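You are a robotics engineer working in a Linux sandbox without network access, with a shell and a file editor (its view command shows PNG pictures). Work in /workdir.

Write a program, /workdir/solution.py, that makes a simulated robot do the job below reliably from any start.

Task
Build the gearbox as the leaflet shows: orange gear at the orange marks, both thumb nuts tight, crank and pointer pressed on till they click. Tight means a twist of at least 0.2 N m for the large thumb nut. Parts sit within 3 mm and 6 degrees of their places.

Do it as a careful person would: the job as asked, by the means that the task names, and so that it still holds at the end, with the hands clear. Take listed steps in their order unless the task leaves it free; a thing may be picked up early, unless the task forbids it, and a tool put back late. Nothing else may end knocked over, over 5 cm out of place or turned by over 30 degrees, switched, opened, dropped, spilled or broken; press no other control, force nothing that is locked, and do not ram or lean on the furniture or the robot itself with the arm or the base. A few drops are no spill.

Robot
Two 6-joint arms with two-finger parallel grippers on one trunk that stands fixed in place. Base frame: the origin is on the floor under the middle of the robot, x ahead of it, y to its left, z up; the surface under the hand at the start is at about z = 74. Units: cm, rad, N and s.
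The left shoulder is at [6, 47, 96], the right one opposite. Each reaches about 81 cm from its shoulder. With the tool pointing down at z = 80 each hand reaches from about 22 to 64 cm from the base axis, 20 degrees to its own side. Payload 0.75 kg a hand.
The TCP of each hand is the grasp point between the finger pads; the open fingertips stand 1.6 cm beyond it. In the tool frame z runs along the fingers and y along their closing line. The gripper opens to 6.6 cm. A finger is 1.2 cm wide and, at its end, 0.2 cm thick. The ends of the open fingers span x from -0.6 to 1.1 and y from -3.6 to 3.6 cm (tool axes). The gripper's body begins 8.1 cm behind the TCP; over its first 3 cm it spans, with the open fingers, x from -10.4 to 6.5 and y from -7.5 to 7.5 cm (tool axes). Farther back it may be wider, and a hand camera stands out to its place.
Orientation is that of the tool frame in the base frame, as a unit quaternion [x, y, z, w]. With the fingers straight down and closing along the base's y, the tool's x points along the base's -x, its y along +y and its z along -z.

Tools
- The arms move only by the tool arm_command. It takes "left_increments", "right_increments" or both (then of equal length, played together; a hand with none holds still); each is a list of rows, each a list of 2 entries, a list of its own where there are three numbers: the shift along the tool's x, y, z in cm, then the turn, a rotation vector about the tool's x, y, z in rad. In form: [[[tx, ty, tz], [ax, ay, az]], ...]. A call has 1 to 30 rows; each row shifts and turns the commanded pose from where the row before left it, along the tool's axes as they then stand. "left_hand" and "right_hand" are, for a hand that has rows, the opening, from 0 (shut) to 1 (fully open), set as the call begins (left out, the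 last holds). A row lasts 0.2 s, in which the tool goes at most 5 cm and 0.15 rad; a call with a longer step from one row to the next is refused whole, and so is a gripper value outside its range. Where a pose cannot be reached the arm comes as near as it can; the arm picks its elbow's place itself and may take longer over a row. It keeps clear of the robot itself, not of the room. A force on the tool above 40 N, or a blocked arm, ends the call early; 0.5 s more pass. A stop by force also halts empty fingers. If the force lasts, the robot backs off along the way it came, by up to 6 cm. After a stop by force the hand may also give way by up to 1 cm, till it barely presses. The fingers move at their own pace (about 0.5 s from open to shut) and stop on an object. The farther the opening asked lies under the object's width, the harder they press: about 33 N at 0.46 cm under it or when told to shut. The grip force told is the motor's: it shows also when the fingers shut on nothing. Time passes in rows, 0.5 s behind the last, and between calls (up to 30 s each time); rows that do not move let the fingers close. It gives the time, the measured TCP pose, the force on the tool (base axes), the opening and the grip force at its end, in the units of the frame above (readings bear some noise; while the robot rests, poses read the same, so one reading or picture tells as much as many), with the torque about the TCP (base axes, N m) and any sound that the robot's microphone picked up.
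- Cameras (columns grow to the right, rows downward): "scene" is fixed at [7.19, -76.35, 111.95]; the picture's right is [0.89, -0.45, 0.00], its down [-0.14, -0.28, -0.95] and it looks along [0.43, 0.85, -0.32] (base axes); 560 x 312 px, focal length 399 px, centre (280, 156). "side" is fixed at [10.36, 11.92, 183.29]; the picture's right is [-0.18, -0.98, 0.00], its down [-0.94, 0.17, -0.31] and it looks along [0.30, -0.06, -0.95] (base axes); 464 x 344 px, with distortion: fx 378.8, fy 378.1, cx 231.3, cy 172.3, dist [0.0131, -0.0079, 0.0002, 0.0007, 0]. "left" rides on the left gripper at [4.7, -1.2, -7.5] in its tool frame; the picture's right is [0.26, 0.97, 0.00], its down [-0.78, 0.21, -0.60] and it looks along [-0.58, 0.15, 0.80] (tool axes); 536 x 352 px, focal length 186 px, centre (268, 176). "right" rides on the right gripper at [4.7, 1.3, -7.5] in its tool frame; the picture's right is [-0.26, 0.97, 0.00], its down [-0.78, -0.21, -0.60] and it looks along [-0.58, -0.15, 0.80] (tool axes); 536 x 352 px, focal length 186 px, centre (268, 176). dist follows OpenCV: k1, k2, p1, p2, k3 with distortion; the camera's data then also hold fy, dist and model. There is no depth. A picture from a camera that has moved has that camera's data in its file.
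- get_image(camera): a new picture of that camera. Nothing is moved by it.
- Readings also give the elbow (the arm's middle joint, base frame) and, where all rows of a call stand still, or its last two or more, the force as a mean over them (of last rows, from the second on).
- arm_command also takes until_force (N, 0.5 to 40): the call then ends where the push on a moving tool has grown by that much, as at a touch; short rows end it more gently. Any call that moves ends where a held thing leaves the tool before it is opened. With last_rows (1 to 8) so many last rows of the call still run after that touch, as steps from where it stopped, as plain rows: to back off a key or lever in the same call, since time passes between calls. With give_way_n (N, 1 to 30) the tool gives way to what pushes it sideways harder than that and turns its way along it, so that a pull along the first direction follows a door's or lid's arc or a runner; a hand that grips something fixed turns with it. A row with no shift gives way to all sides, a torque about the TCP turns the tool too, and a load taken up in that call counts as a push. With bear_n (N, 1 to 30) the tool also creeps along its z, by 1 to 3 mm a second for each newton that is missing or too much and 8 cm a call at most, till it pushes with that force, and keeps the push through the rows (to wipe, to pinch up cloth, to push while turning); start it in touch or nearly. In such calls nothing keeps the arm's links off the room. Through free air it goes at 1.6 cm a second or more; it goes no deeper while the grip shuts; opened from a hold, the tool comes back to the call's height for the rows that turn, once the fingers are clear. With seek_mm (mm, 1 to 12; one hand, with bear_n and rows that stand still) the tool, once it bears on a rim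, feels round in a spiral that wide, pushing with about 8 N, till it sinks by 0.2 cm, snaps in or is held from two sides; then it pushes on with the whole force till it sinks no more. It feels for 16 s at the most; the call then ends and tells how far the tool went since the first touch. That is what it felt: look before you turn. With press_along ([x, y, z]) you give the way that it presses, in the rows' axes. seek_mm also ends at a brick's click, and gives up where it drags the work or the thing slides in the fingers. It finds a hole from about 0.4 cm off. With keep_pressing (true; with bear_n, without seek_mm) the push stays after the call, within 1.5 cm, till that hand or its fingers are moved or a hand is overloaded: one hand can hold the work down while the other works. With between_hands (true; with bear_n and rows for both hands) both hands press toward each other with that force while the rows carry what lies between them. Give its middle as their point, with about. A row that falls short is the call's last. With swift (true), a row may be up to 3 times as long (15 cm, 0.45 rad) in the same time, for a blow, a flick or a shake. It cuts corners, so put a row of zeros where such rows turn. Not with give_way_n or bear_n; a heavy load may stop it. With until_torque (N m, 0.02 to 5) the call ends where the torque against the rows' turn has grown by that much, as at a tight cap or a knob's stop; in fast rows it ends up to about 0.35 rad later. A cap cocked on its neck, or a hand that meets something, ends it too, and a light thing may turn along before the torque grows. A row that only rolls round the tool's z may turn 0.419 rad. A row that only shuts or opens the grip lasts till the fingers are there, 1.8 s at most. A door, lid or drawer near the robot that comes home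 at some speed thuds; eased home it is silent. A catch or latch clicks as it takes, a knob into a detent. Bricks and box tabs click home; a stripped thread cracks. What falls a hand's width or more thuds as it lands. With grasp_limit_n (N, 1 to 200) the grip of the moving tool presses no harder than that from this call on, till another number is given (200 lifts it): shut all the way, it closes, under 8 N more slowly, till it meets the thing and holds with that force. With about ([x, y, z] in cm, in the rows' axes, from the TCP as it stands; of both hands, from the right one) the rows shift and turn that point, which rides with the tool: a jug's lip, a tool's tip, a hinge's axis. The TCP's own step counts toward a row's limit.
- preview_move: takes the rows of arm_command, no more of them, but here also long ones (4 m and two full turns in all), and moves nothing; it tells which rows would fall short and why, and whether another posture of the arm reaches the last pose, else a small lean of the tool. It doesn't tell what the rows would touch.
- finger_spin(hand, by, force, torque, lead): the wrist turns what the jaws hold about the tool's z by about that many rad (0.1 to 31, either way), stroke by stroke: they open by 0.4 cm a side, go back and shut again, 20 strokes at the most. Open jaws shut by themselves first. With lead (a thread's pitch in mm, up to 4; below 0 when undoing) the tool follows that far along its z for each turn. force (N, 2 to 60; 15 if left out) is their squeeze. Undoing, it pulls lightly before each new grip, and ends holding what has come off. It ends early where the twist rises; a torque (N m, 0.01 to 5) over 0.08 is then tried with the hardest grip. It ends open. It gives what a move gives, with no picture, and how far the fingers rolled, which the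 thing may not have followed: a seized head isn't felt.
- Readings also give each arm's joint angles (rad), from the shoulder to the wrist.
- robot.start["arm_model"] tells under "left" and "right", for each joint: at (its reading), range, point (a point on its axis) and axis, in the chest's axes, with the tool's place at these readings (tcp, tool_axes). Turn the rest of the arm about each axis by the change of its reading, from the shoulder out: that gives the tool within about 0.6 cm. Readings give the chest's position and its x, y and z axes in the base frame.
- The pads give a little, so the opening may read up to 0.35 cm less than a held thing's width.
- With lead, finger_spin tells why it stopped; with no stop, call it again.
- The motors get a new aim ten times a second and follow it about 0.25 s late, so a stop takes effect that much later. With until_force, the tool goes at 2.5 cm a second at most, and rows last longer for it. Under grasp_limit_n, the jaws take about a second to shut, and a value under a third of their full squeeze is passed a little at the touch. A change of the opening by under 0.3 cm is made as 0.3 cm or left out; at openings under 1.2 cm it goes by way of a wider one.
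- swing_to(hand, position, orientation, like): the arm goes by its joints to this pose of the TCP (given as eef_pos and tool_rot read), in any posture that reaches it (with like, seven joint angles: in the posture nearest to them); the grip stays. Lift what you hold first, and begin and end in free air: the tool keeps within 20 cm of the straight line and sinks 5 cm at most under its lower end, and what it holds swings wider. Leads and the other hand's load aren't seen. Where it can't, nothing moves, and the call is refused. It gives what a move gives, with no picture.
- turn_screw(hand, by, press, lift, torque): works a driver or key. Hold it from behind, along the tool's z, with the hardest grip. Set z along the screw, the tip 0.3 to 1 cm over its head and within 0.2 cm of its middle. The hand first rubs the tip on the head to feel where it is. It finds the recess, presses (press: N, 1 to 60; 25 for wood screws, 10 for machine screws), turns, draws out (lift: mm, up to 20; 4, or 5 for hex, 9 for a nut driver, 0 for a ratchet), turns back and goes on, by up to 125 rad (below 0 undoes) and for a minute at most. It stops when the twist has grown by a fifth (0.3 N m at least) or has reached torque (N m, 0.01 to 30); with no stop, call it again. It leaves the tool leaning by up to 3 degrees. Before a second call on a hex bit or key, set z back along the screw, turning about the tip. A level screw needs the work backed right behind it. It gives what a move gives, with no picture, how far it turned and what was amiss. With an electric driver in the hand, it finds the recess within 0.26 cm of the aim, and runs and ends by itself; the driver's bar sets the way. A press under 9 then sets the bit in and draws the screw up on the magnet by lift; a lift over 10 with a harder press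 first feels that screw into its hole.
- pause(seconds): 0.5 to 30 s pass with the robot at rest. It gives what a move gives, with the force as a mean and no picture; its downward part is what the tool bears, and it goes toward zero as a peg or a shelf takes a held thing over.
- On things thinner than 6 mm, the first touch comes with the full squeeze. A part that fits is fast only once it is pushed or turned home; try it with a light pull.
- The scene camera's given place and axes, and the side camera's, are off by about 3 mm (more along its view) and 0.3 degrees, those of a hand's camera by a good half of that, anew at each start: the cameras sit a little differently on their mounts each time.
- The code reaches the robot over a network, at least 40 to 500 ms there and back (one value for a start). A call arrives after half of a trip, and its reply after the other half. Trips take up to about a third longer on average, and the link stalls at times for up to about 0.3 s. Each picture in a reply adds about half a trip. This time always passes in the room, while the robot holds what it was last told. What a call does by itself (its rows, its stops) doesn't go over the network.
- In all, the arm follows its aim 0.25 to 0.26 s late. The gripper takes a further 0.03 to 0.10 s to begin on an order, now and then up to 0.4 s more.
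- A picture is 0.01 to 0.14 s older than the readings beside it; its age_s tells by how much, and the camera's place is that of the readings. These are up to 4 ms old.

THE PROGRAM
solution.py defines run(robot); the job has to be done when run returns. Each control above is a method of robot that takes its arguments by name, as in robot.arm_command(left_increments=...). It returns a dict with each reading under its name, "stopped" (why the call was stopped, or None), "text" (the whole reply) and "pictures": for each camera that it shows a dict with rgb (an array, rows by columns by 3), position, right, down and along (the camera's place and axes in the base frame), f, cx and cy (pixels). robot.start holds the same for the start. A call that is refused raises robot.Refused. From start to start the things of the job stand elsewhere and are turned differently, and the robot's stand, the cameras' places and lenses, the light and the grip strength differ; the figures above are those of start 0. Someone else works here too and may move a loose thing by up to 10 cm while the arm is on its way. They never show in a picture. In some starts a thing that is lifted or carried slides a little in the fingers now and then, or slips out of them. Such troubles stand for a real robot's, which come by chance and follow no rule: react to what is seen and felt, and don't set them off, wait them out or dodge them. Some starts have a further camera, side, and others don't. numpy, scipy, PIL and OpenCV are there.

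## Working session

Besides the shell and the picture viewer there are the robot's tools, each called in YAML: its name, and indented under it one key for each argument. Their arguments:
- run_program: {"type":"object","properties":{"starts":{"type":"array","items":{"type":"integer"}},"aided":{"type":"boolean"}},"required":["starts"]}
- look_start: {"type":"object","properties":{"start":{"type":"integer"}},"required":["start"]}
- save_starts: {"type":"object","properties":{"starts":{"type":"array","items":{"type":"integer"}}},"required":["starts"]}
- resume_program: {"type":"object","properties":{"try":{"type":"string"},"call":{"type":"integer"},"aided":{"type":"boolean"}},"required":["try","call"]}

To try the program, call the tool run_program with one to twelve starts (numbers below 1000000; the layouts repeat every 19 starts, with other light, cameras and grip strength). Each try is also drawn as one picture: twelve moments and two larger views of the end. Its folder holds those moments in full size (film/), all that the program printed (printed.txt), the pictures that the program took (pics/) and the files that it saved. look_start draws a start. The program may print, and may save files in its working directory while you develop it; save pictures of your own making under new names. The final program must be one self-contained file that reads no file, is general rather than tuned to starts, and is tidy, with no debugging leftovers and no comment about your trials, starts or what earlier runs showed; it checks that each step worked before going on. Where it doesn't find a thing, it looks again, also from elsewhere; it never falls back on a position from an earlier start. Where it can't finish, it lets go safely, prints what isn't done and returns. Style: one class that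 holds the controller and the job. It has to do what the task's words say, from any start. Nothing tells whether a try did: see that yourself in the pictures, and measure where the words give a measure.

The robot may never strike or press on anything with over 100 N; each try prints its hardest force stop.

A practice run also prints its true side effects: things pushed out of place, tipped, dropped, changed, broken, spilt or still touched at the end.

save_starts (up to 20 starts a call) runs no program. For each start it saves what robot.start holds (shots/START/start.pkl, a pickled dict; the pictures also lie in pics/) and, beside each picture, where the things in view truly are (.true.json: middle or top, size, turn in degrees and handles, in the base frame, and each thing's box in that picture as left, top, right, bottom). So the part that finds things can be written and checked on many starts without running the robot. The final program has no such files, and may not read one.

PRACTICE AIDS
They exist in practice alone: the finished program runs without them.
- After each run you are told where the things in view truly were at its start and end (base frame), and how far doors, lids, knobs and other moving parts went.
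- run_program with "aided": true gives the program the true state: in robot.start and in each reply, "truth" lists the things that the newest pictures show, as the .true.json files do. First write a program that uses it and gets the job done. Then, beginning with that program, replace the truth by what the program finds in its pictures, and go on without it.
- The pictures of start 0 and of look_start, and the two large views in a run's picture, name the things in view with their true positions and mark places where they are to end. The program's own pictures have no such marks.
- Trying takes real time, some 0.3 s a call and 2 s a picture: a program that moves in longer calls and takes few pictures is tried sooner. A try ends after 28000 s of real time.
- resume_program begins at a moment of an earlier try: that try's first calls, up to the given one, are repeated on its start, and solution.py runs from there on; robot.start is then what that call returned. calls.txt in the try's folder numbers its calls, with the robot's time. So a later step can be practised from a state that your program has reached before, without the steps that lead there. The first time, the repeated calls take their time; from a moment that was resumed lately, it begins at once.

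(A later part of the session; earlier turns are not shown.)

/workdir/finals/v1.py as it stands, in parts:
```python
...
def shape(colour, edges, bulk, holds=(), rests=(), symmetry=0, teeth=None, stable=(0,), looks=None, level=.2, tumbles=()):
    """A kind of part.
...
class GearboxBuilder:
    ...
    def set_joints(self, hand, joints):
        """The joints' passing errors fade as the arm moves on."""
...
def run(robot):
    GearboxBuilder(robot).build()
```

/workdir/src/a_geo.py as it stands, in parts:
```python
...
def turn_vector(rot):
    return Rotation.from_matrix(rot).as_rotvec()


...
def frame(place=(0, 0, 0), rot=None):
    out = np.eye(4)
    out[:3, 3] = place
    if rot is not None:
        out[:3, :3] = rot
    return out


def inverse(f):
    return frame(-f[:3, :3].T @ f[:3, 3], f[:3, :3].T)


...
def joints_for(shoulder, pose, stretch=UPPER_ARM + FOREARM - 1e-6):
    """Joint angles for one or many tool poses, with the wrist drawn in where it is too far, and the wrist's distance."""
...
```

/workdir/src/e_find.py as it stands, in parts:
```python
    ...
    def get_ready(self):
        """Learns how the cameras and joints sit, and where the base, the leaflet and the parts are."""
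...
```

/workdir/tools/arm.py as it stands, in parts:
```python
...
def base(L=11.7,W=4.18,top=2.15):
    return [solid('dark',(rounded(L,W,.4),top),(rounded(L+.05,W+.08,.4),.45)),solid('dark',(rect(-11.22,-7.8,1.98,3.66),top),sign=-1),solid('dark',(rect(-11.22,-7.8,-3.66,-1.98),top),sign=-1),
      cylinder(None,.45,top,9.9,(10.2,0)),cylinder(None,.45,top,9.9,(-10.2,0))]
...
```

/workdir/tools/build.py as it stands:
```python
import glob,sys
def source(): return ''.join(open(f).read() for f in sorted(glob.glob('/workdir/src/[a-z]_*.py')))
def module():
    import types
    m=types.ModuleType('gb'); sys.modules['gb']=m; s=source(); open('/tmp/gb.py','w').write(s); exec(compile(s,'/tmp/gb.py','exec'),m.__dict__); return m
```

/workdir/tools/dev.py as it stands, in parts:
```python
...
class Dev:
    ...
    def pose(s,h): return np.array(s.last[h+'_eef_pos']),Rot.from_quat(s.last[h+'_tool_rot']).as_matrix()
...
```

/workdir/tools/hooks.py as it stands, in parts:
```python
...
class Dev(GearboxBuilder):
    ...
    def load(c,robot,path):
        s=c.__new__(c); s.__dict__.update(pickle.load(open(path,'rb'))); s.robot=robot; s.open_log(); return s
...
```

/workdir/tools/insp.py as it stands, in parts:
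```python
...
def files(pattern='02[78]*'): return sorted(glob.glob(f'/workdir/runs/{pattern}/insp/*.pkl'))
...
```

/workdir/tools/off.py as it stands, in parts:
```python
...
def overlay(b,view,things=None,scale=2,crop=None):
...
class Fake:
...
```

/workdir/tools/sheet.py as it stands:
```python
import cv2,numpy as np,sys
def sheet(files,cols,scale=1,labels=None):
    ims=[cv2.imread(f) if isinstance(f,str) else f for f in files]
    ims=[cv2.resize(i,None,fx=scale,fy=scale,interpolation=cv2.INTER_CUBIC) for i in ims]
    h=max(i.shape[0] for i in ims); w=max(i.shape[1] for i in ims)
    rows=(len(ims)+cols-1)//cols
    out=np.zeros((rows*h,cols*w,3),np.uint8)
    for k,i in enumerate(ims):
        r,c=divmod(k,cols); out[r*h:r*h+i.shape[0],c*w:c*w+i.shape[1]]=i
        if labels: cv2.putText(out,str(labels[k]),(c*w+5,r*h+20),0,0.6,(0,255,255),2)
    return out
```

View /workdir/view/a.png

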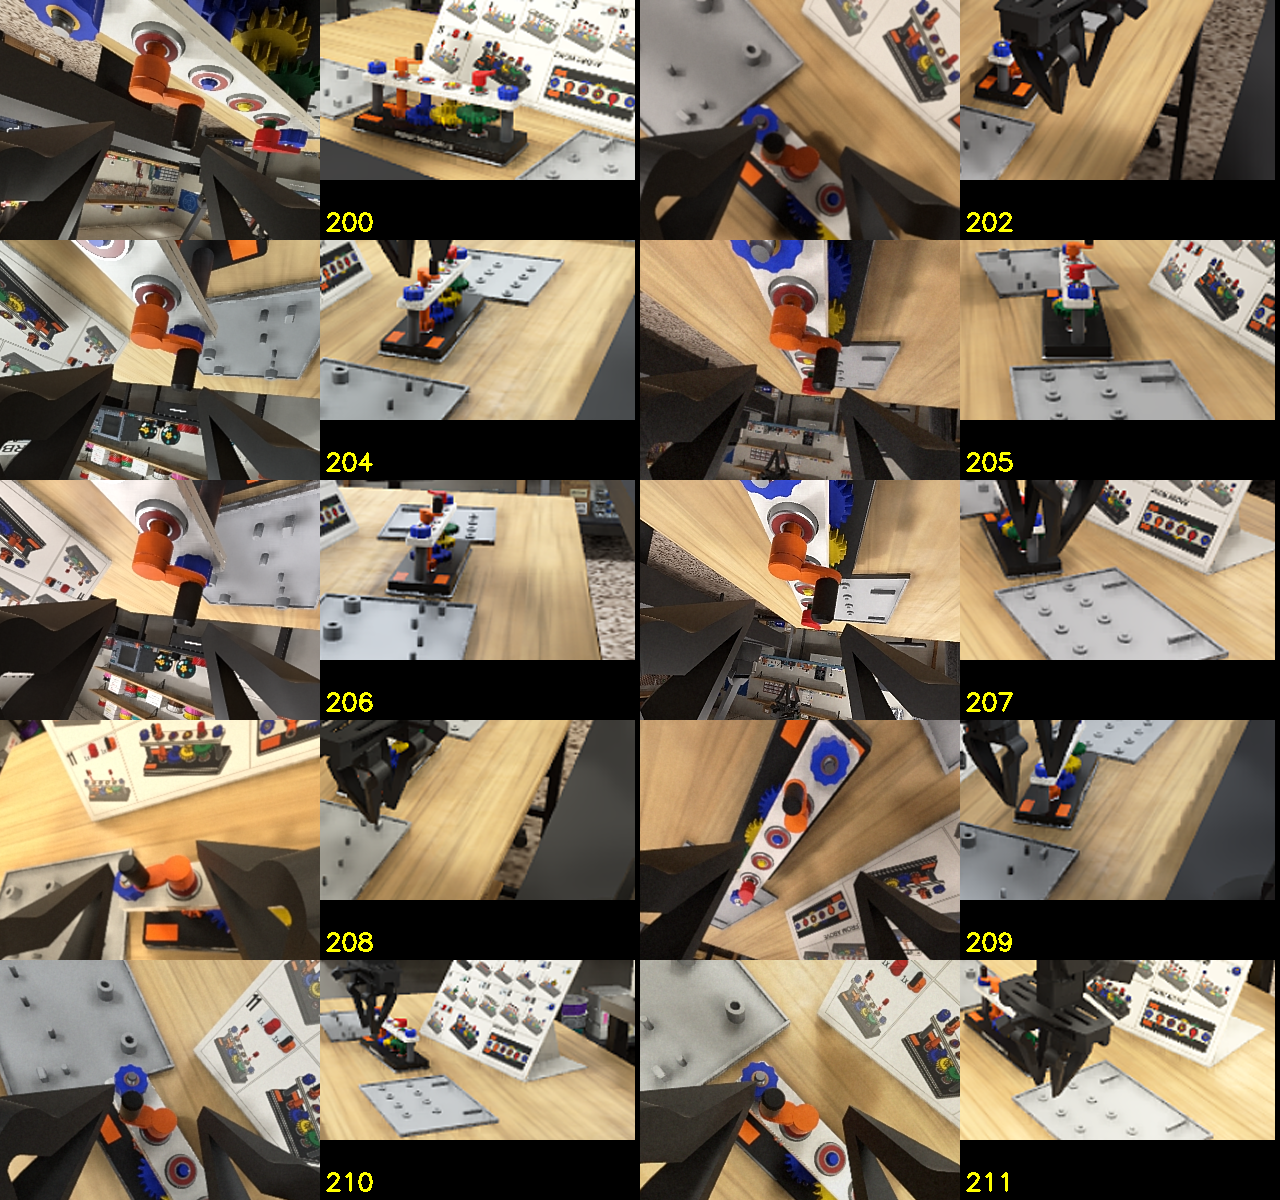

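```bash
cd /workdir/runs/044_start201; ls pics/*.png | sed 's/pics.//; s/.png//' | sort -n | tr '\n' ' '; echo; head -3 calls.txt; cat pics/100_*.json 2>/dev/null | head -c 600; cat /workdir/tools/mv.py; cat /workdir/tools/hooks.py
```

```text
000_left 000_right 000_scene 000_side 004_left 008_right 011_right 013_right 016_right 018_right 021_right 023_right 026_right 028_right 033_left 035_left 038_left 040_left 043_left 045_left 048_left 050_left 053_left 055_left 058_left 060_left 063_left 065_left 069_right 072_right 075_right 077_right 080_right 082_right 085_right 087_right 090_right 092_right 094_right 097_right 100_right 102_right 105_left 107_left 111_left 114_left 116_left 119_left 121_left 124_left 126_left 129_left 131_left 134_left 136_left 139_left 142_right 145_right 147_right 149_right 151_right 154_right 156_right 159_right 161_right 163_right 166_right 168_right 170_right 172_right 175_right 179_left 181_left 185_left 188_left 191_left 193_left 201_left 203_left 206_left 208_left 211_right 213_right 217_right 223_right 225_right 227_right 230_right 232_right 234_right 236_right 238_right 240_right 243_right 246_right 248_right 256_right 261_left 263_left 265_left 268_left 271_left 273_left 275_left 280_left 283_left 288_left 292_left 294_left 296_left 300_left 303_left 307_left 309_left 311_left 318_left 320_left 328_left 331_left 333_left 335_left 342_left 344_left 352_left 356_right 359_right 361_right 364_right 366_right 368_right 370_right 372_right 374_right 378_right 385_right 387_right 389_right 391_right 395_right 397_right 399_right 402_right 406_right 408_right 415_right 418_right 420_right 422_right 428_right 436_right 438_right 440_right 442_right 444_right 446_right 448_right 455_right 457_right 459_right 461_right 463_right 465_right 467_right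 473_right 475_right 478_right 480_right 482_right 484_right 486_right 493_right 495_right 497_right 499_right 501_right 504_right 506_right 512_right 514_right 516_right 518_right 520_right 522_right 525_right 529_right 
1 1.1 s swing_to
2 6.1 s arm_command
3 6.5 s get_image
{"position": [21.06, -37.45, 105.5], "right": [-0.2034, 0.9779, -0.0505], "down": [0.8572, 0.2027, 0.4735], "along": [0.4732, 0.053, -0.8794], "f": 185.8, "cx": 268.0, "cy": 176.0, "age_s": 0.049}import sys,cv2,glob,numpy as np
from sheet import sheet
# mv.py c=.. s=.. n=.. RUN:CALL ...
a=sys.argv[1:]; crop=(436,200,636,400); cols=6; sc=1
while '=' in a[0]:
    o=a.pop(0)
    if o.startswith('c='): crop=tuple(map(int,o[2:].split(',')))
    elif o.startswith('s='): sc=float(o[2:])
    elif o.startswith('n='): cols=int(o[2:])
ims=[]
for x in a:
    r,n=x.split(':'); run=glob.glob(f'/workdir/runs/*{r}')[-1] if '_' in r else sorted(glob.glob(f'/workdir/runs/*_start{r}'))[-1]
    i=cv2.imread(glob.glob(f'{run}/ov/{int(n):04d}*.jpg')[0]); ims.append(i[crop[1]:crop[3],crop[0]:crop[2]])
cv2.imwrite('/workdir/view/a.png',sheet(ims,cols,sc,a))
from off import *
import os
import builtins
def _print(*a,**k):
    if 'file' not in k and getattr(Dev,'me',None): Dev.me.log('PRINT',*a)
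    builtins.print(*a,**k)
gb.print=_print
class Dev(GearboxBuilder):
    def __init__(s,robot):
        super().__init__(robot); s.ncall=0; s.npic=0; s.truth={}; s.moves=[]; s.t0=time.time(); s.open_log(); s.keep(robot.start)
    def open_log(s): Dev.me=s; s.f=open('log.txt','a'); os.makedirs('ov',exist_ok=True)
    def log(s,*a): print(f'[{s.ncall} {s.reply["time"]:.0f}s]',*a,file=s.f,flush=True)
    def keep(s,r):
        if r.get('truth'):
            s.truth=r['truth']; A=s.__dict__.setdefault('seen',[])
            for t in s.truth: A[:]=[u for u in A if u['name']!=t['name'] or np.linalg.norm(np.subtract(u['centre'],t['centre']))>1]+[t]
    def call(s,tool,**k):
        r=super().call(tool,**k); s.ncall+=1; s.keep(r)
        extra={a:b for a,b in r.items() if not any(a.startswith(p) for p in('left_','right_','chest','left joints','right joints')) and a not in('time','text','pictures','truth','stopped','stops so far') and len(a)<36}
        if r['stopped'] or extra or 'out of reach' in r['text'] or tool not in('arm_command','swing_to'): s.log('  !!',tool,r['stopped'],extra,'OUT OF REACH'*('out of reach' in r['text']))
        return r
    def follow(s,hand,path,opening=None,**o):
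        e=hand.error[:6]+hand.error[6:]; was=hand.synced; r=super().follow(hand,path,opening,**o)
        goal=links(hand.shoulder,np.array(path[-1])-e)[0]; at=links(hand.shoulder,hand.joints)[0]
        extra=''
        if r and was and not hand.synced: s.log('DESYNC',hand.name,round(float(np.linalg.norm(turn_vector((inverse(goal)@at)[:3,:3]))),3),round(float(np.linalg.norm((at-goal)[:3,3])),2))
        part=hand.held or getattr(s,'pressed',None)
        if part and part.pose is not None and s.base.pose is not None:
            B=inverse(s.pose_of(s.base))@s.pose_of(part); extra=f'part {B[:3,3].round(2)} {B[:2,2].round(2)}'
        elif np.any(o.get('push',0)): extra=f'tip {apply(inverse(s.pose_of(s.base))@s.pose_of(hand),FINGERTIP).round(2)}'
        if getattr(s,'nut',None) and np.any(o.get('push',0)):
            extra+=f' twist {hand.twist} open {hand.opening} grip {s.reply[hand.name+"_grasp_force"]}'
        s.log(f'  move {hand.name[0]} n={len(path)} err',((at-goal)[:3,3]*10).round(1),'F',hand.force.round(0),'push',np.linalg.norm(o.get('push',0)),extra)
        return r
    def photograph(s,hand):
        real=s.robot.get_image
        def spy(**k): r=real(**k); s.keep(r); s.raw=r['pictures'][hand.name]; return r
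        class P: get_image=staticmethod(spy)
        rb=s.robot; s.robot=P
        try: v=super().photograph(hand)
        finally: s.robot=rb
        s.ncall+=1; s.npic+=1; v.raw=s.raw['rgb'][:v.free.shape[0]].copy(); v.gain=hand.gain.copy(); return v
    def look(s,hand):
        v=super().look(hand); cv2.imwrite(f'ov/{s.ncall:04d}.jpg',overlay(s,v),[1,88])
        s.log(f'  look {hand.name[0]}',' '.join(f'{t.name[:4]}:{t.support:.1f}' for t in s.in_view(v,32) if t.support is not None and (t.support<.75 or t is hand.held)))
        return v
    def inspect(s,kind,place,shift=0.):
        before=s.missing(kind); s.got=[]; state=pickle.dumps({k:v for k,v in s.__dict__.items() if k not in('robot','f','raw','reply','got')}); t0=time.process_time(); super().inspect(kind,place,shift)
        os.makedirs('insp',exist_ok=True); pickle.dump(dict(state=state,name=before[0].name,place=place,views=[pack(v) for v in s.got],truth=s.seen if hasattr(s,'seen') else [],hands={h.name:h.error for h in s.hands}),open(f'insp/{s.ncall:04d}.pkl','wb')); s.got=None
        s.log('INSPECT',before[0].name,place.round(1),'->',[(apply(s.pose_of(p),kind.centre).round(1).tolist(),round(np.degrees(tilt_of(p.pose))),p.support and round(p.support,2)) for p in before if p.pose is not None].__repr__().replace('np.float64',''))
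    def view_of(s,*a,**k):
        v=super().view_of(*a,**k)
        if getattr(s,'got',None) is not None: s.got.append(v)
        return v
    def candidates(s,views,kind):
        C=super().candidates(views,kind); s.log('CAND',s.missing(kind)[0].name,[(c.centre[:2].round().astype(int).tolist(),round(float(sum(list(c.values.values())[:3])),2)) for c in C[:len(s.missing(kind))+5]])
        if len(views)>8 and not os.path.exists('survey.pkl'): pickle.dump(dict(state=pickle.dumps({k:v for k,v in s.__dict__.items() if k not in('robot','f','raw','reply','got')}),views=[pack(v) for v in views],truth=getattr(s,'seen',[])),open('survey.pkl','wb'))
        return C
    def report(s):
        out=[]
        for name,L in groups(s).items():
            for t in [t for t in getattr(s,'seen',[]) if t['name']==name]:
                E=[(np.linalg.norm((apply(s.pose_of(p),p.shape.centre)-t['centre'])[:2]),k) for k,p in enumerate(L) if p.pose is not None]
                d,k=min(E,default=(9,0)); p=L[k]
                if d>2.5: out.append(f'MISSING {name} {t["centre"]} t{t["tilt"]}')
                elif p is not s.base and (d>.9 or abs(np.degrees(tilt_of(p.pose))-t['tilt'])>7 or abs(apply(p.pose,p.shape.centre)[2]-t['centre'][2])>.6): out.append(f'OFF {name} {(apply(p.pose,p.shape.centre)-t["centre"]).round(1)} tilt {np.degrees(tilt_of(p.pose)):.0f}/{t["tilt"]}')
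        s.log('REPORT',out,'cpu',round(time.process_time())); print(out,'calls',s.ncall,'cpu',round(time.process_time()),'missing',[p.name for p in s.missing()],'leaflet',s.leaflet is not None)
    def take(s,part,plan):
        s.log('TAKE',part.name,plan.hand.name,'cost',round(plan.cost,2),'grip',np.degrees(plan.grip.tilt).round(),'final',plan.final,'at',apply(s.pose_of(part),part.shape.centre).round(1),'tilt',round(np.degrees(tilt_of(s.pose_of(part)))))
        super().take(part,plan); G=plan.grip.frame@part.pose; s.log('  in hand',G[:3,3].round(2),G[:2,2].round(2),'open',plan.hand.opening)
    def refit(s,view,part,poses,margin=0.):
        a=part.pose; r=super().refit(view,part,poses,margin)
        if r: s.log('  REFIT',part.name,(part.pose-a)[:3,3].round(2),np.degrees(turn_vector(part.pose[:3,:3]@a[:3,:3].T)).round())
        return r
    def look_again(s,hand,part):
        s.tell(part,'DOUBT'); super().look_again(hand,part); s.tell(part,'AGAIN')
    def base_moved(s,hand):
        a=s.base.pose.copy(); r=super().base_moved(hand)
        if r: s.log('BASEMOVED',(s.base.pose-a)[:2,3].round(2),np.degrees(turn_vector(s.base.pose[:3,:3]@a[:3,:3].T))[2].round(1),s.base.support)
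        return r
    def work(s,put,aim,twist,wiggle,*a,**k):
        s.log('  work',twist,round(wiggle,2)); return super().work(put,aim,twist,wiggle,*a,**k)
    def seat_bearing(s,put): s.tell(put.part,'BEFORE SEAT'); super().seat_bearing(put)
    def drive_bearing(s,put): s.tell(put.part,'BEFORE SEAT'); super().drive_bearing(put)
    def touch(s,plan,place): s.log('  TOUCH',plan.hand.name,'tilt',round(np.degrees(np.arccos(-plan.like[2,2])))); return super().touch(plan,place)
    def press(s,put,*a,**k):
        s.pressed=put.part
        try: return super().press(put,*a,**k)
        finally: s.pressed=None; s.tell(put.part,'PRESSED')
    def tamp(s,plan,place,forces,wiggle=0.):
        s.log('  TAMP',list(forces),wiggle,'tilt',round(np.degrees(np.arccos(-plan.like[2,2])))); super().tamp(plan,place,forces,wiggle)
    def plan_strokes(s,nut,seat):
        S=super().plan_strokes(nut,seat); s.log('strokes',S.hand.name,np.degrees([S.grip.tilt,S.first,S.sweep]).round()); s.nut=nut; return S
    def grip_nut(s,put,plan,afresh): super().grip_nut(put,plan,afresh); s.log('NUTH',round(s.height(put),2),put.part.support and round(put.part.support,2))
    def wrench(s,put,plan): r=super().wrench(put,plan); s.log('WRENCH',round(r,3)); return r
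    def nut_test(s):
        nut=s.nuts[0]; put=Record(part=nut,parent=s.base,seat=nut.seat); plan=s.plan_strokes(nut,frame(nut.seat[:3,3])); put.hand=h=plan.hand
        def say(tag): s.log('NUT',tag,'twist',s.reply[h.name+'_torque'],'F',h.force.round(1),'q',s.reply[h.name+'_joint angles'],'open',h.opening,'grip',s.reply[h.name+'_grasp_force'])
        s.grip_nut(put,plan,True)
        for k in range(4): s.stroke(put,plan,.08*k,.08*k+.08,.04,push=-3*UP); say('fwd')
        for k in range(16): s.send(h,[turned(h.command,.004*UP,s.pose_of(nut)[:3,3])]); say('back')
        for t in (.2,.25,.3,.35,.45):
            s.set_jaws(h,plan.opening); s.grip_nut(put,plan,True); r=s.stroke(put,plan,0,.7,.04,push=-3*UP,until_torque=t); say(f'until {t} free {r}')
        s.set_jaws(h,plan.opening); s.grip_nut(put,plan,True)
        if plan.grip.tilt<.2:
            s.call('finger_spin',hand=h.name,by=.8,force=60,torque=.5); s.log('NUT spin',repr(s.reply['text'][:900])); h.synced=False
            h.command=links(h.shoulder,h.joints-sag(h.shoulder,h.joints,NO_PUSH))[0]
        s.set_jaws(h,plan.opening); s.rise(h,3.)
    def lose(s,part): s.log('LOSE',part.name); super().lose(part)
    def let_go(s,put,*a,**k): s.tell(put.part,'RELEASE'); super().let_go(put,*a,**k)
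    def done(s,step): return any(p.seat is not None and np.allclose(p.seat,step.seat,atol=.1) for p in step.parts)
    def stayed_on_seat(s,put):
        lost=put.part.pose is None; r=super().stayed_on_seat(put); s.log('RETRY',put.part.name,'lost',lost,'stayed',r); return r
    def run_steps(s,until=99,only=None):
        import traceback
        try:
            for k,step in enumerate(s.steps()[:until]):
                if s.done(step) or only and k not in only: continue
                n=s.ncall; s.log('=== STEP',k,step.parts[0].name); s.nut=None; s.fit(step)
                p=[p for p in step.parts if p.seat is step.seat][0]; s.tell(p,f'DONE {k} in {s.ncall-n} calls sup {p.support and round(float(p.support),2)}'); s.save(f's{k+1}')
            return True
        except Exception: s.log(traceback.format_exc()); print('FAILED step',k,traceback.format_exc()[-200:])
    def other(s,cam,tag=''):
        r=s.robot.get_image(camera=cam); s.ncall+=1; s.keep(r); P=r['pictures'][cam]; cv2.imwrite(f'ov/{s.ncall:04d}_{cam}.jpg',P['rgb'][...,::-1],[1,92]); return P
    def true_of(s,part):
        name=[n for n,L in groups(s).items() if any(p is part for p in L)]
        T=[t for t in s.truth if name and t['name']==name[0]]
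        if not T: return None
        c=apply(s.pose_of(part),part.shape.centre); t=min(T,key=lambda t:np.linalg.norm(c-t['centre']))
        return t
    def shows_in_bore(s,view,b,g): r=super().shows_in_bore(view,b,g); s.log('BORE',r); return r
    def tell(s,part,tag=''):
        if part.pose is None: return
        t=s.true_of(part); P=s.pose_of(part); B=inverse(s.pose_of(s.base))@P
        s.log(tag,part.name,'in base',B[:3,3].round(2),'axis',B[:2,2].round(3),'| est',apply(P,part.shape.centre).round(2),'| true',t and (t['centre'],t['tilt'],t['foot_top_z']))
    def save(s,name):
        d={k:v for k,v in s.__dict__.items() if k not in('robot','f','raw','got')}; pickle.dump(d,open(f'{name}.pkl','wb')); s.log('SAVED',name,s.ncall)
    @classmethod
    def load(c,robot,path):
        s=c.__new__(c); s.__dict__.update(pickle.load(open(path,'rb'))); s.robot=robot; s.open_log(); return s
def pack(v): return dict(hand=v.hand.name,joints=v.joints,camera=v.camera,raw=v.raw,gain=v.gain,f=v.f,centre=v.centre,free=np.packbits(v.free>0),shape=v.free.shape)
def unpack(b,d):
    v=Record(hand=[h for h in b.hands if h.name==d['hand']][0],joints=d['joints'],camera=d['camera'],rgb=(d['raw'][:d['shape'][0]]*d['gain']).astype(np.float32),f=d['f'],centre=d['centre'])
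    v.maps=colour_maps(v.rgb); v.masks=colour_masks(v); v.free=(np.unpackbits(d['free'])[:d['shape'][0]*d['shape'][1]].reshape(d['shape'])*255).astype(np.uint8); return v
```

View /workdir/runs/044_start201/film.png

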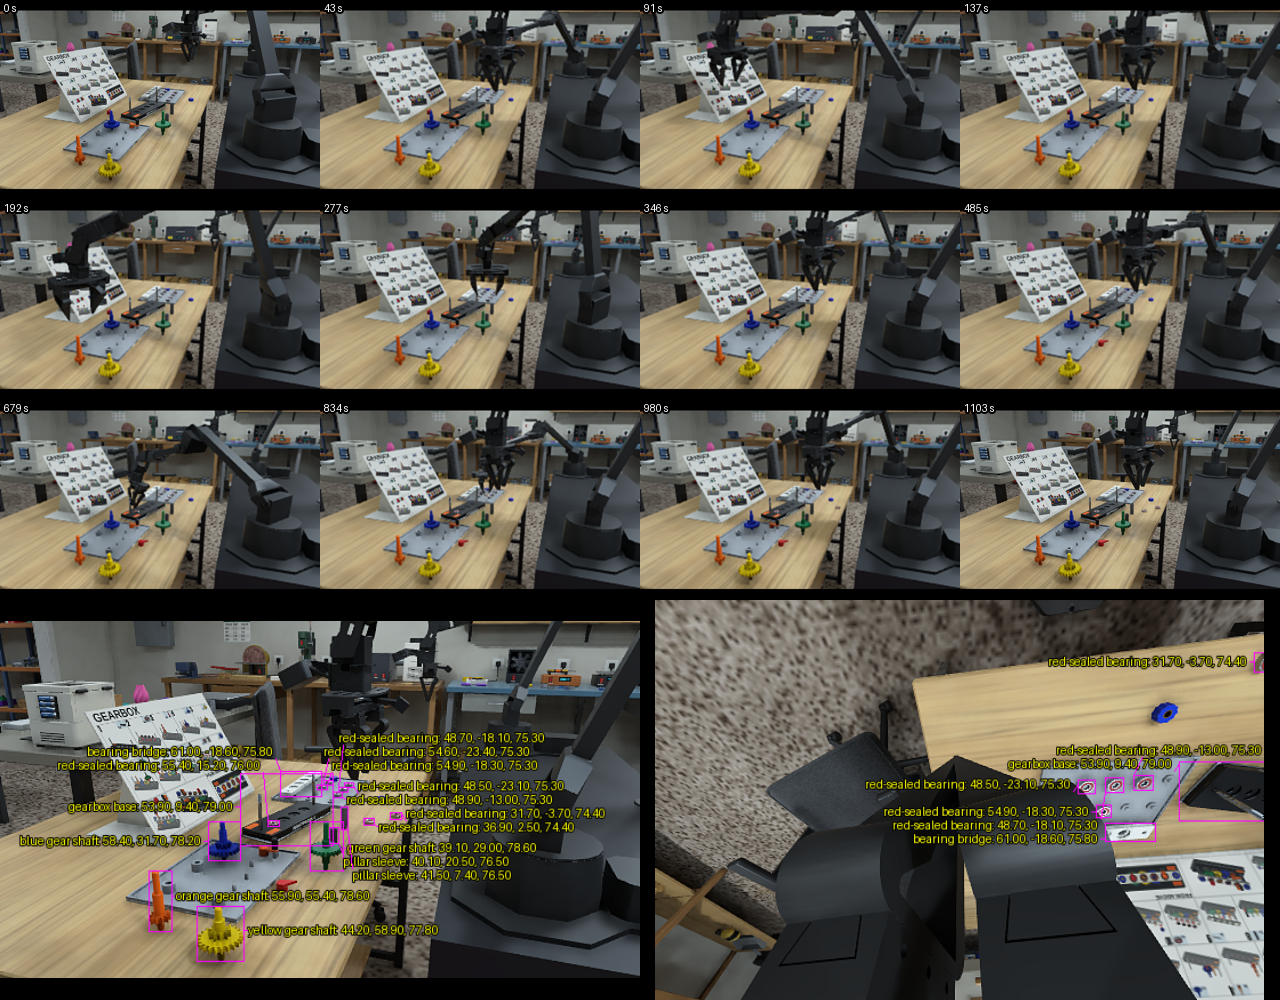

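```bash
cd /workdir/tools; cat > pv.py <<'E'
import sys,cv2,glob,numpy as np
from sheet import sheet
a=sys.argv[1:]; run=a.pop(0); crop=(168,60,368,250); cols=6; sc=1
while '=' in a[0]:
    o=a.pop(0)
    if o.startswith('c='): crop=tuple(map(int,o[2:].split(',')))
    elif o.startswith('s='): sc=float(o[2:])
    elif o.startswith('n='): cols=int(o[2:])
F={int(f.split('/')[-1].split('_')[0]):f for f in glob.glob(f'/workdir/runs/{run}/pics/*.png')}
N=[]
for x in a:
    if '-' in x: lo,hi=map(int,x.split('-')); N+=[n for n in sorted(F) if lo<=n<=hi]
    else: N.append(int(x))
ims=[cv2.imread(F[n])[crop[1]:crop[3],crop[0]:crop[2]] for n in N]
cv2.imwrite('/workdir/view/a.png',sheet(ims,cols,sc,[str(n) for n in N]))
E
python pv.py 044_start201 223-450
```

```text
(no output)
```

View /workdir/view/a.png

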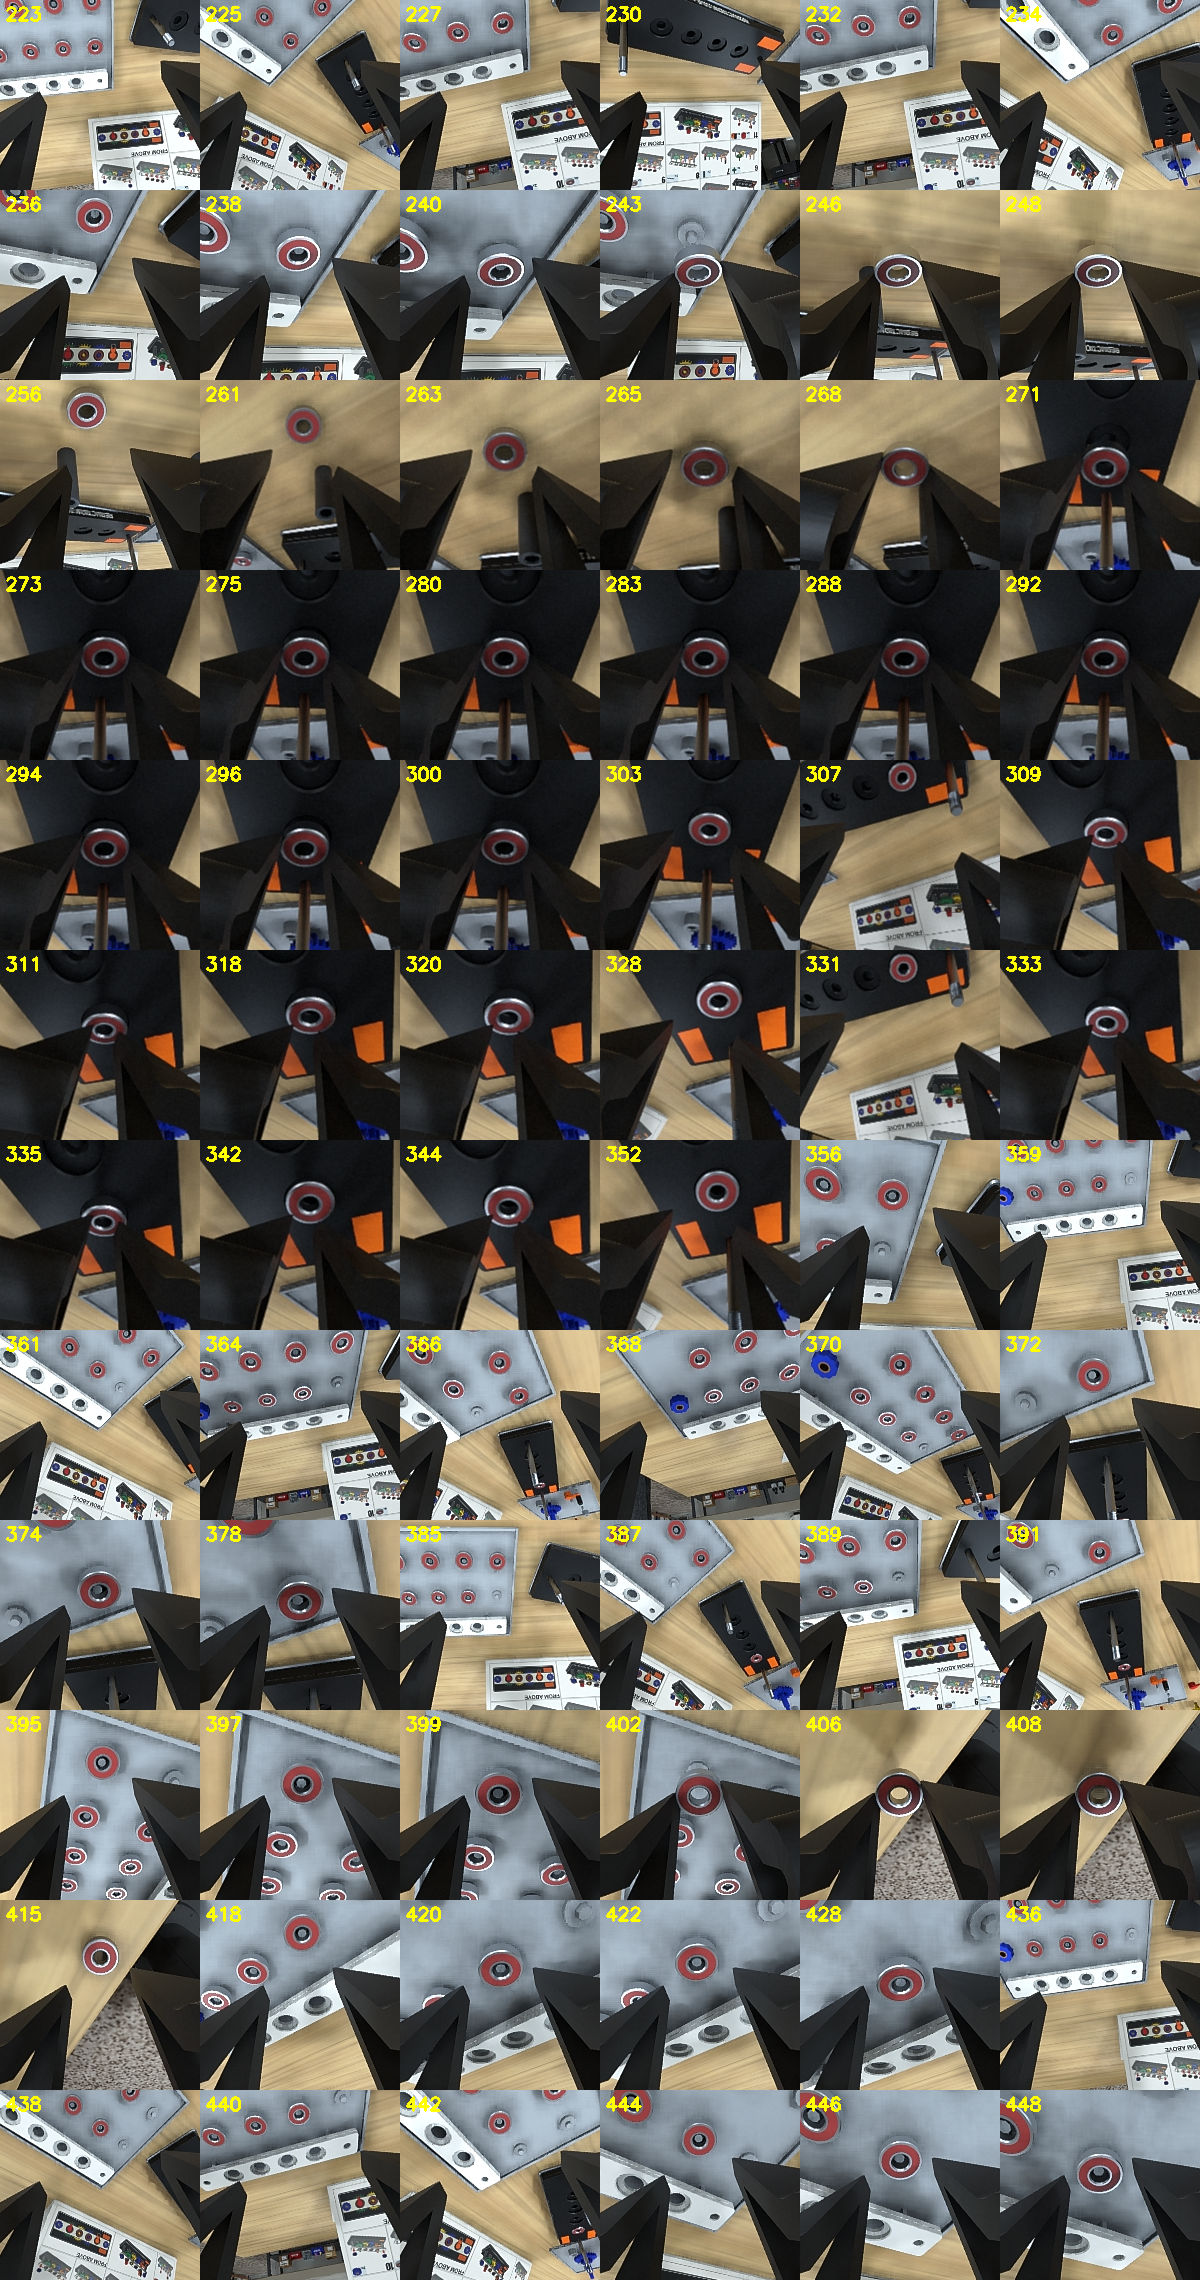

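```bash
cd /workdir/tools; python pv.py 044_start201 c=0,0,536,352 n=3 s=0.8 4 8 11 13 16 18 21 23 26; python - <<'E'
import cv2,numpy as np
a=cv2.imread('/workdir/view/a.png'); b=np.hstack([cv2.resize(cv2.imread(f'/workdir/runs/044_start201/pics/000_{n}.png'),None,fx=.8,fy=.8) for n in('left','right')])
b=cv2.copyMakeBorder(b,0,0,0,a.shape[1]-b.shape[1],0); cv2.imwrite('/workdir/view/a.png',np.vstack([b,a]))
E
cat off.py
```

```text
import sys,time,pickle,glob; sys.path.insert(0,'/workdir/tools')
import build; gb=build.module(); from gb import *
from sheet import sheet
import dev
np.set_printoptions(precision=3,suppress=True,linewidth=200)
def tpose(t,shape):
    z=t['foot_top_z'][0]; return frame([*t['centre'][:2],z],about_z(np.radians(t['yaw'])))
def groups(b): return {'gearbox base':[b.base],'red-sealed bearing':b.bearings,'pillar sleeve':b.sleeves,'bearing bridge':[b.bridge],'large thumb nut':b.nuts,'hand crank':[b.crank],'pointer cap':[b.pointer],**{g.name+' shaft':[g] for g in b.gears}}
def from_truth(b,T,sig=(.3,.3,.05,.005,.005,.03)):
    for name,L in groups(b).items():
        for th,t in zip(L,[t for t in T if t['name']==name]):
            if t['tilt']<5: b.assume(th,tpose(t,th.shape),sig if th is not b.base else (.05,.05,.01,.001,.001,.006))
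def overlay(b,view,things=None,scale=2,crop=None):
    im=cv2.resize((255*np.clip(view.rgb[...,::-1]/255,0,1)**.8).astype(np.uint8),None,fx=scale,fy=scale,interpolation=cv2.INTER_CUBIC)
    seen=b.in_view(view); tc=inverse(b.pose_of(view.hand.camera))
    for t in things or seen:
        s=b.visible_outline(view,t,seen)
        if not len(s.points): continue
        px=project(view,apply(tc@b.pose_of(t),s.points)); col=(255,255,0) if t.support is None else (0,255,0) if t.support>.6 else (0,0,255)
        if 'green' in t.name and col[0]==col[2]==0: col=(255,0,255)
        for p in px: cv2.circle(im,tuple(np.round((p+.5)*scale*8-4).astype(int)),5,col,-1,cv2.LINE_AA,3)
    return im if crop is None else im[crop[1]*scale:crop[3]*scale,crop[0]*scale:crop[2]*scale]
class Fake:
    def __init__(s,start): s.start=start
    def get_image(s,camera): return {'pictures':{camera:s.pic}}
```

View /workdir/view/a.png

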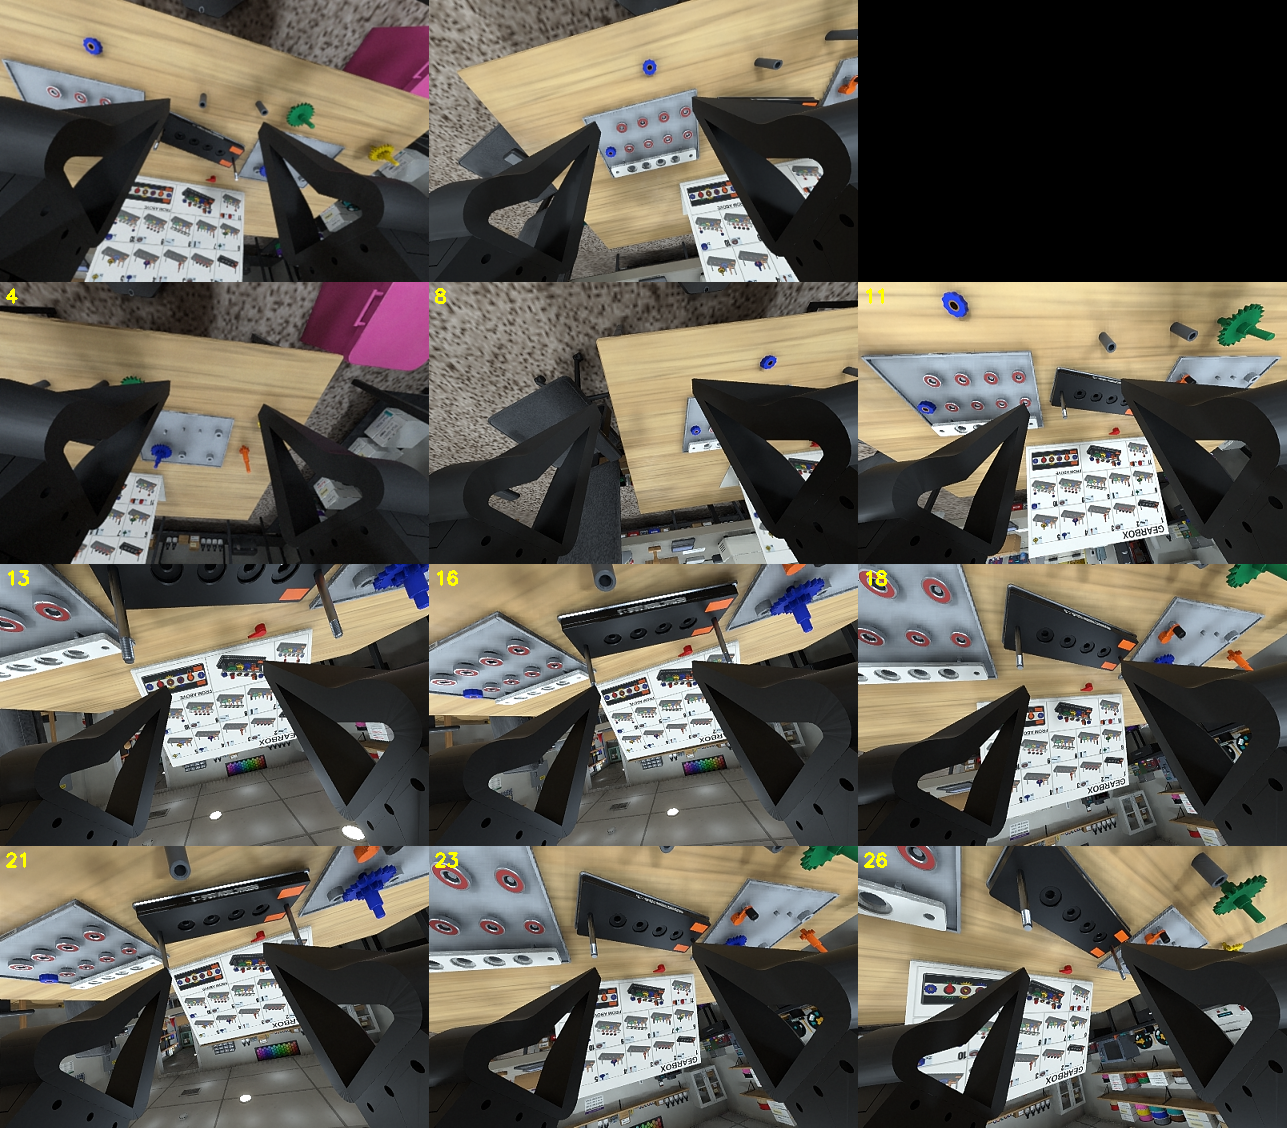

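save_starts:
  starts: [201,203]

```text
shots/201: start.pkl, pics/000_scene.true.json, pics/000_right.true.json, pics/000_left.true.json, pics/000_side.true.json
shots/203: start.pkl, pics/000_scene.true.json, pics/000_right.true.json, pics/000_left.true.json, pics/000_side.true.json
```

```bash
cd /workdir/tools; cat > replay.py <<'E'
from off import *
import json,os
class Done(Exception): pass
class Replay(GearboxBuilder):
    """Replays get_ready from a run's pictures."""
    def __init__(s,run,last=9999):
        n=run.split('start')[1]; start=pickle.load(open(f'/workdir/shots/{n}/start.pkl','rb'))
        s.files=sorted((int(f.split('/')[-1].split('_')[0]),f) for f in glob.glob(f'/workdir/runs/{run}/pics/*.png'))
        s.files=[x for x in s.files if 0<x[0]<=last]
        super().__init__(Fake(start)); s.mount={h.name:h.camera.pose.copy() for h in s.hands}; s.ov=[]; s.n=0
    def follow(s,*a,**k): return True
    def send(s,*a,**k): return True
    def sync(s,h): h.synced=True
    def photograph(s,hand):
        if not s.files: raise Done
        s.n,f=s.files.pop(0); assert hand.name in f,(f,hand.name)
        J=json.load(open(f[:-3]+'json')); J['rgb']=cv2.imread(f)[...,::-1].copy(); s.robot.pic=J
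        axes=Rotation.from_matrix(np.array([J[k] for k in('right','down','along')]).T).as_matrix()
        s.set_joints(hand,joints_for(hand.shoulder,frame(J['position'],axes)@inverse(s.mount[hand.name]))[0])
        return super().photograph(hand)
    def state(s,hand,tag):
        D=inverse(s.mount[hand.name])@hand.camera.pose
        print(s.n,tag,hand.name,'mount',(hand.camera.pose-s.mount[hand.name])[:3,3].round(2),np.degrees(turn_vector(D[:3,:3])).round(2),'err',np.degrees(hand.error[:6]).round(1),
              'base',None if s.base.pose is None else (s.base.pose[:3,3].round(1),round(np.degrees(np.arctan2(*s.base.pose[1::-1,0])),1)),s.base.support and round(s.base.support,2))
    def fit_mount(s,hand): super().fit_mount(hand); s.state(hand,'mount')
    def sight(s,view,part,pose): print('  found',pose[:3,3].round(1),round(np.degrees(np.arctan2(*pose[1::-1,0])),1)); super().sight(view,part,pose); s.state(view.hand,'sight'); s.ov.append((s.n,overlay(s,view)))
    def look(s,hand): v=super().look(hand); s.state(hand,'look'); s.ov.append((s.n,overlay(s,v))); return v
if __name__=='__main__':
    b=Replay(sys.argv[1],int(sys.argv[2]))
    try: b.get_ready()
    except Done: pass
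    O=b.ov[:9]; cv2.imwrite('/workdir/view/a.png',sheet([o[1] for o in O],3,.42,[str(o[0]) for o in O]))
E
python replay.py 044_start201 100
```

```text
4 mount left mount [ 0.29 -0.16 -0.25] [ 0.08 -0.02 -0.03] err [0. 0. 0. 0. 0. 0.] base None None
8 mount right mount [0.14 0.04 0.09] [ 0.08 -0.01  0.1 ] err [0. 0. 0. 0. 0. 0.] base None None
  found [55.5  7.4 74. ] -102.1
11 sight right mount [0.14 0.04 0.09] [ 0.08 -0.01  0.1 ] err [-0.   0.1  0.1  0.3  0.1  0.1] base (array([55.1,  7.2, 74. ]), np.float64(-103.6)) 0.99
13 look right mount [0.14 0.04 0.09] [ 0.08 -0.    0.11] err [ 0.   0.3  0.7 -0.7  0.5 -0.6] base (array([54.6,  6.2, 74. ]), np.float64(-101.9)) 0.62
16 look right mount [0.14 0.04 0.09] [ 0.04 -0.01  0.11] err [ 0.1  0.6  0.5 -1.7  0.6 -0.7] base (array([55.2,  5.7, 74. ]), np.float64(-101.0)) 0.42
18 look right mount [0.15 0.04 0.1 ] [ 0.   -0.02  0.11] err [ 0.   0.6  0.3 -1.3 -0.2 -0.8] base (array([55. ,  6.4, 74. ]), np.float64(-101.7)) 0.74
21 look right mount [0.15 0.04 0.1 ] [ 0.   -0.02  0.11] err [ 0.   0.6  0.3 -1.3 -0.2 -0.8] base (array([55. ,  6.4, 74. ]), np.float64(-101.7)) 0.25
23 look right mount [0.15 0.04 0.1 ] [-0.01 -0.02  0.11] err [ 0.   0.5  0.2 -1.2 -0.5 -0.7] base (array([54.9,  6.7, 74. ]), np.float64(-101.9)) 0.74
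26 look right mount [0.15 0.05 0.1 ] [-0.02 -0.03  0.11] err [ 0.1  0.3  0.5 -0.5 -1.2 -0.8] base (array([54.1,  8.5, 74. ]), np.float64(-104.2)) 0.57Traceback (most recent call last):
  File "/workdir/tools/replay.py", line 30, in <module>
    try: b.get_ready()
         ~~~~~~~~~~~^^
  File "/tmp/gb.py", line 1397, in get_ready
    self.find_base(hand)
    ~~~~~~~~~~~~~~^^^^^^
  File "/tmp/gb.py", line 1320, in find_base
    view = self.photograph(hand)
  File "/workdir/tools/replay.py", line 16, in photograph
    s.n,f=s.files.pop(0); assert hand.name in f,(f,hand.name)
                                 ^^^^^^^^^^^^^^
AssertionError: ('/workdir/runs/044_start201/pics/028_right.png', 'left')
```

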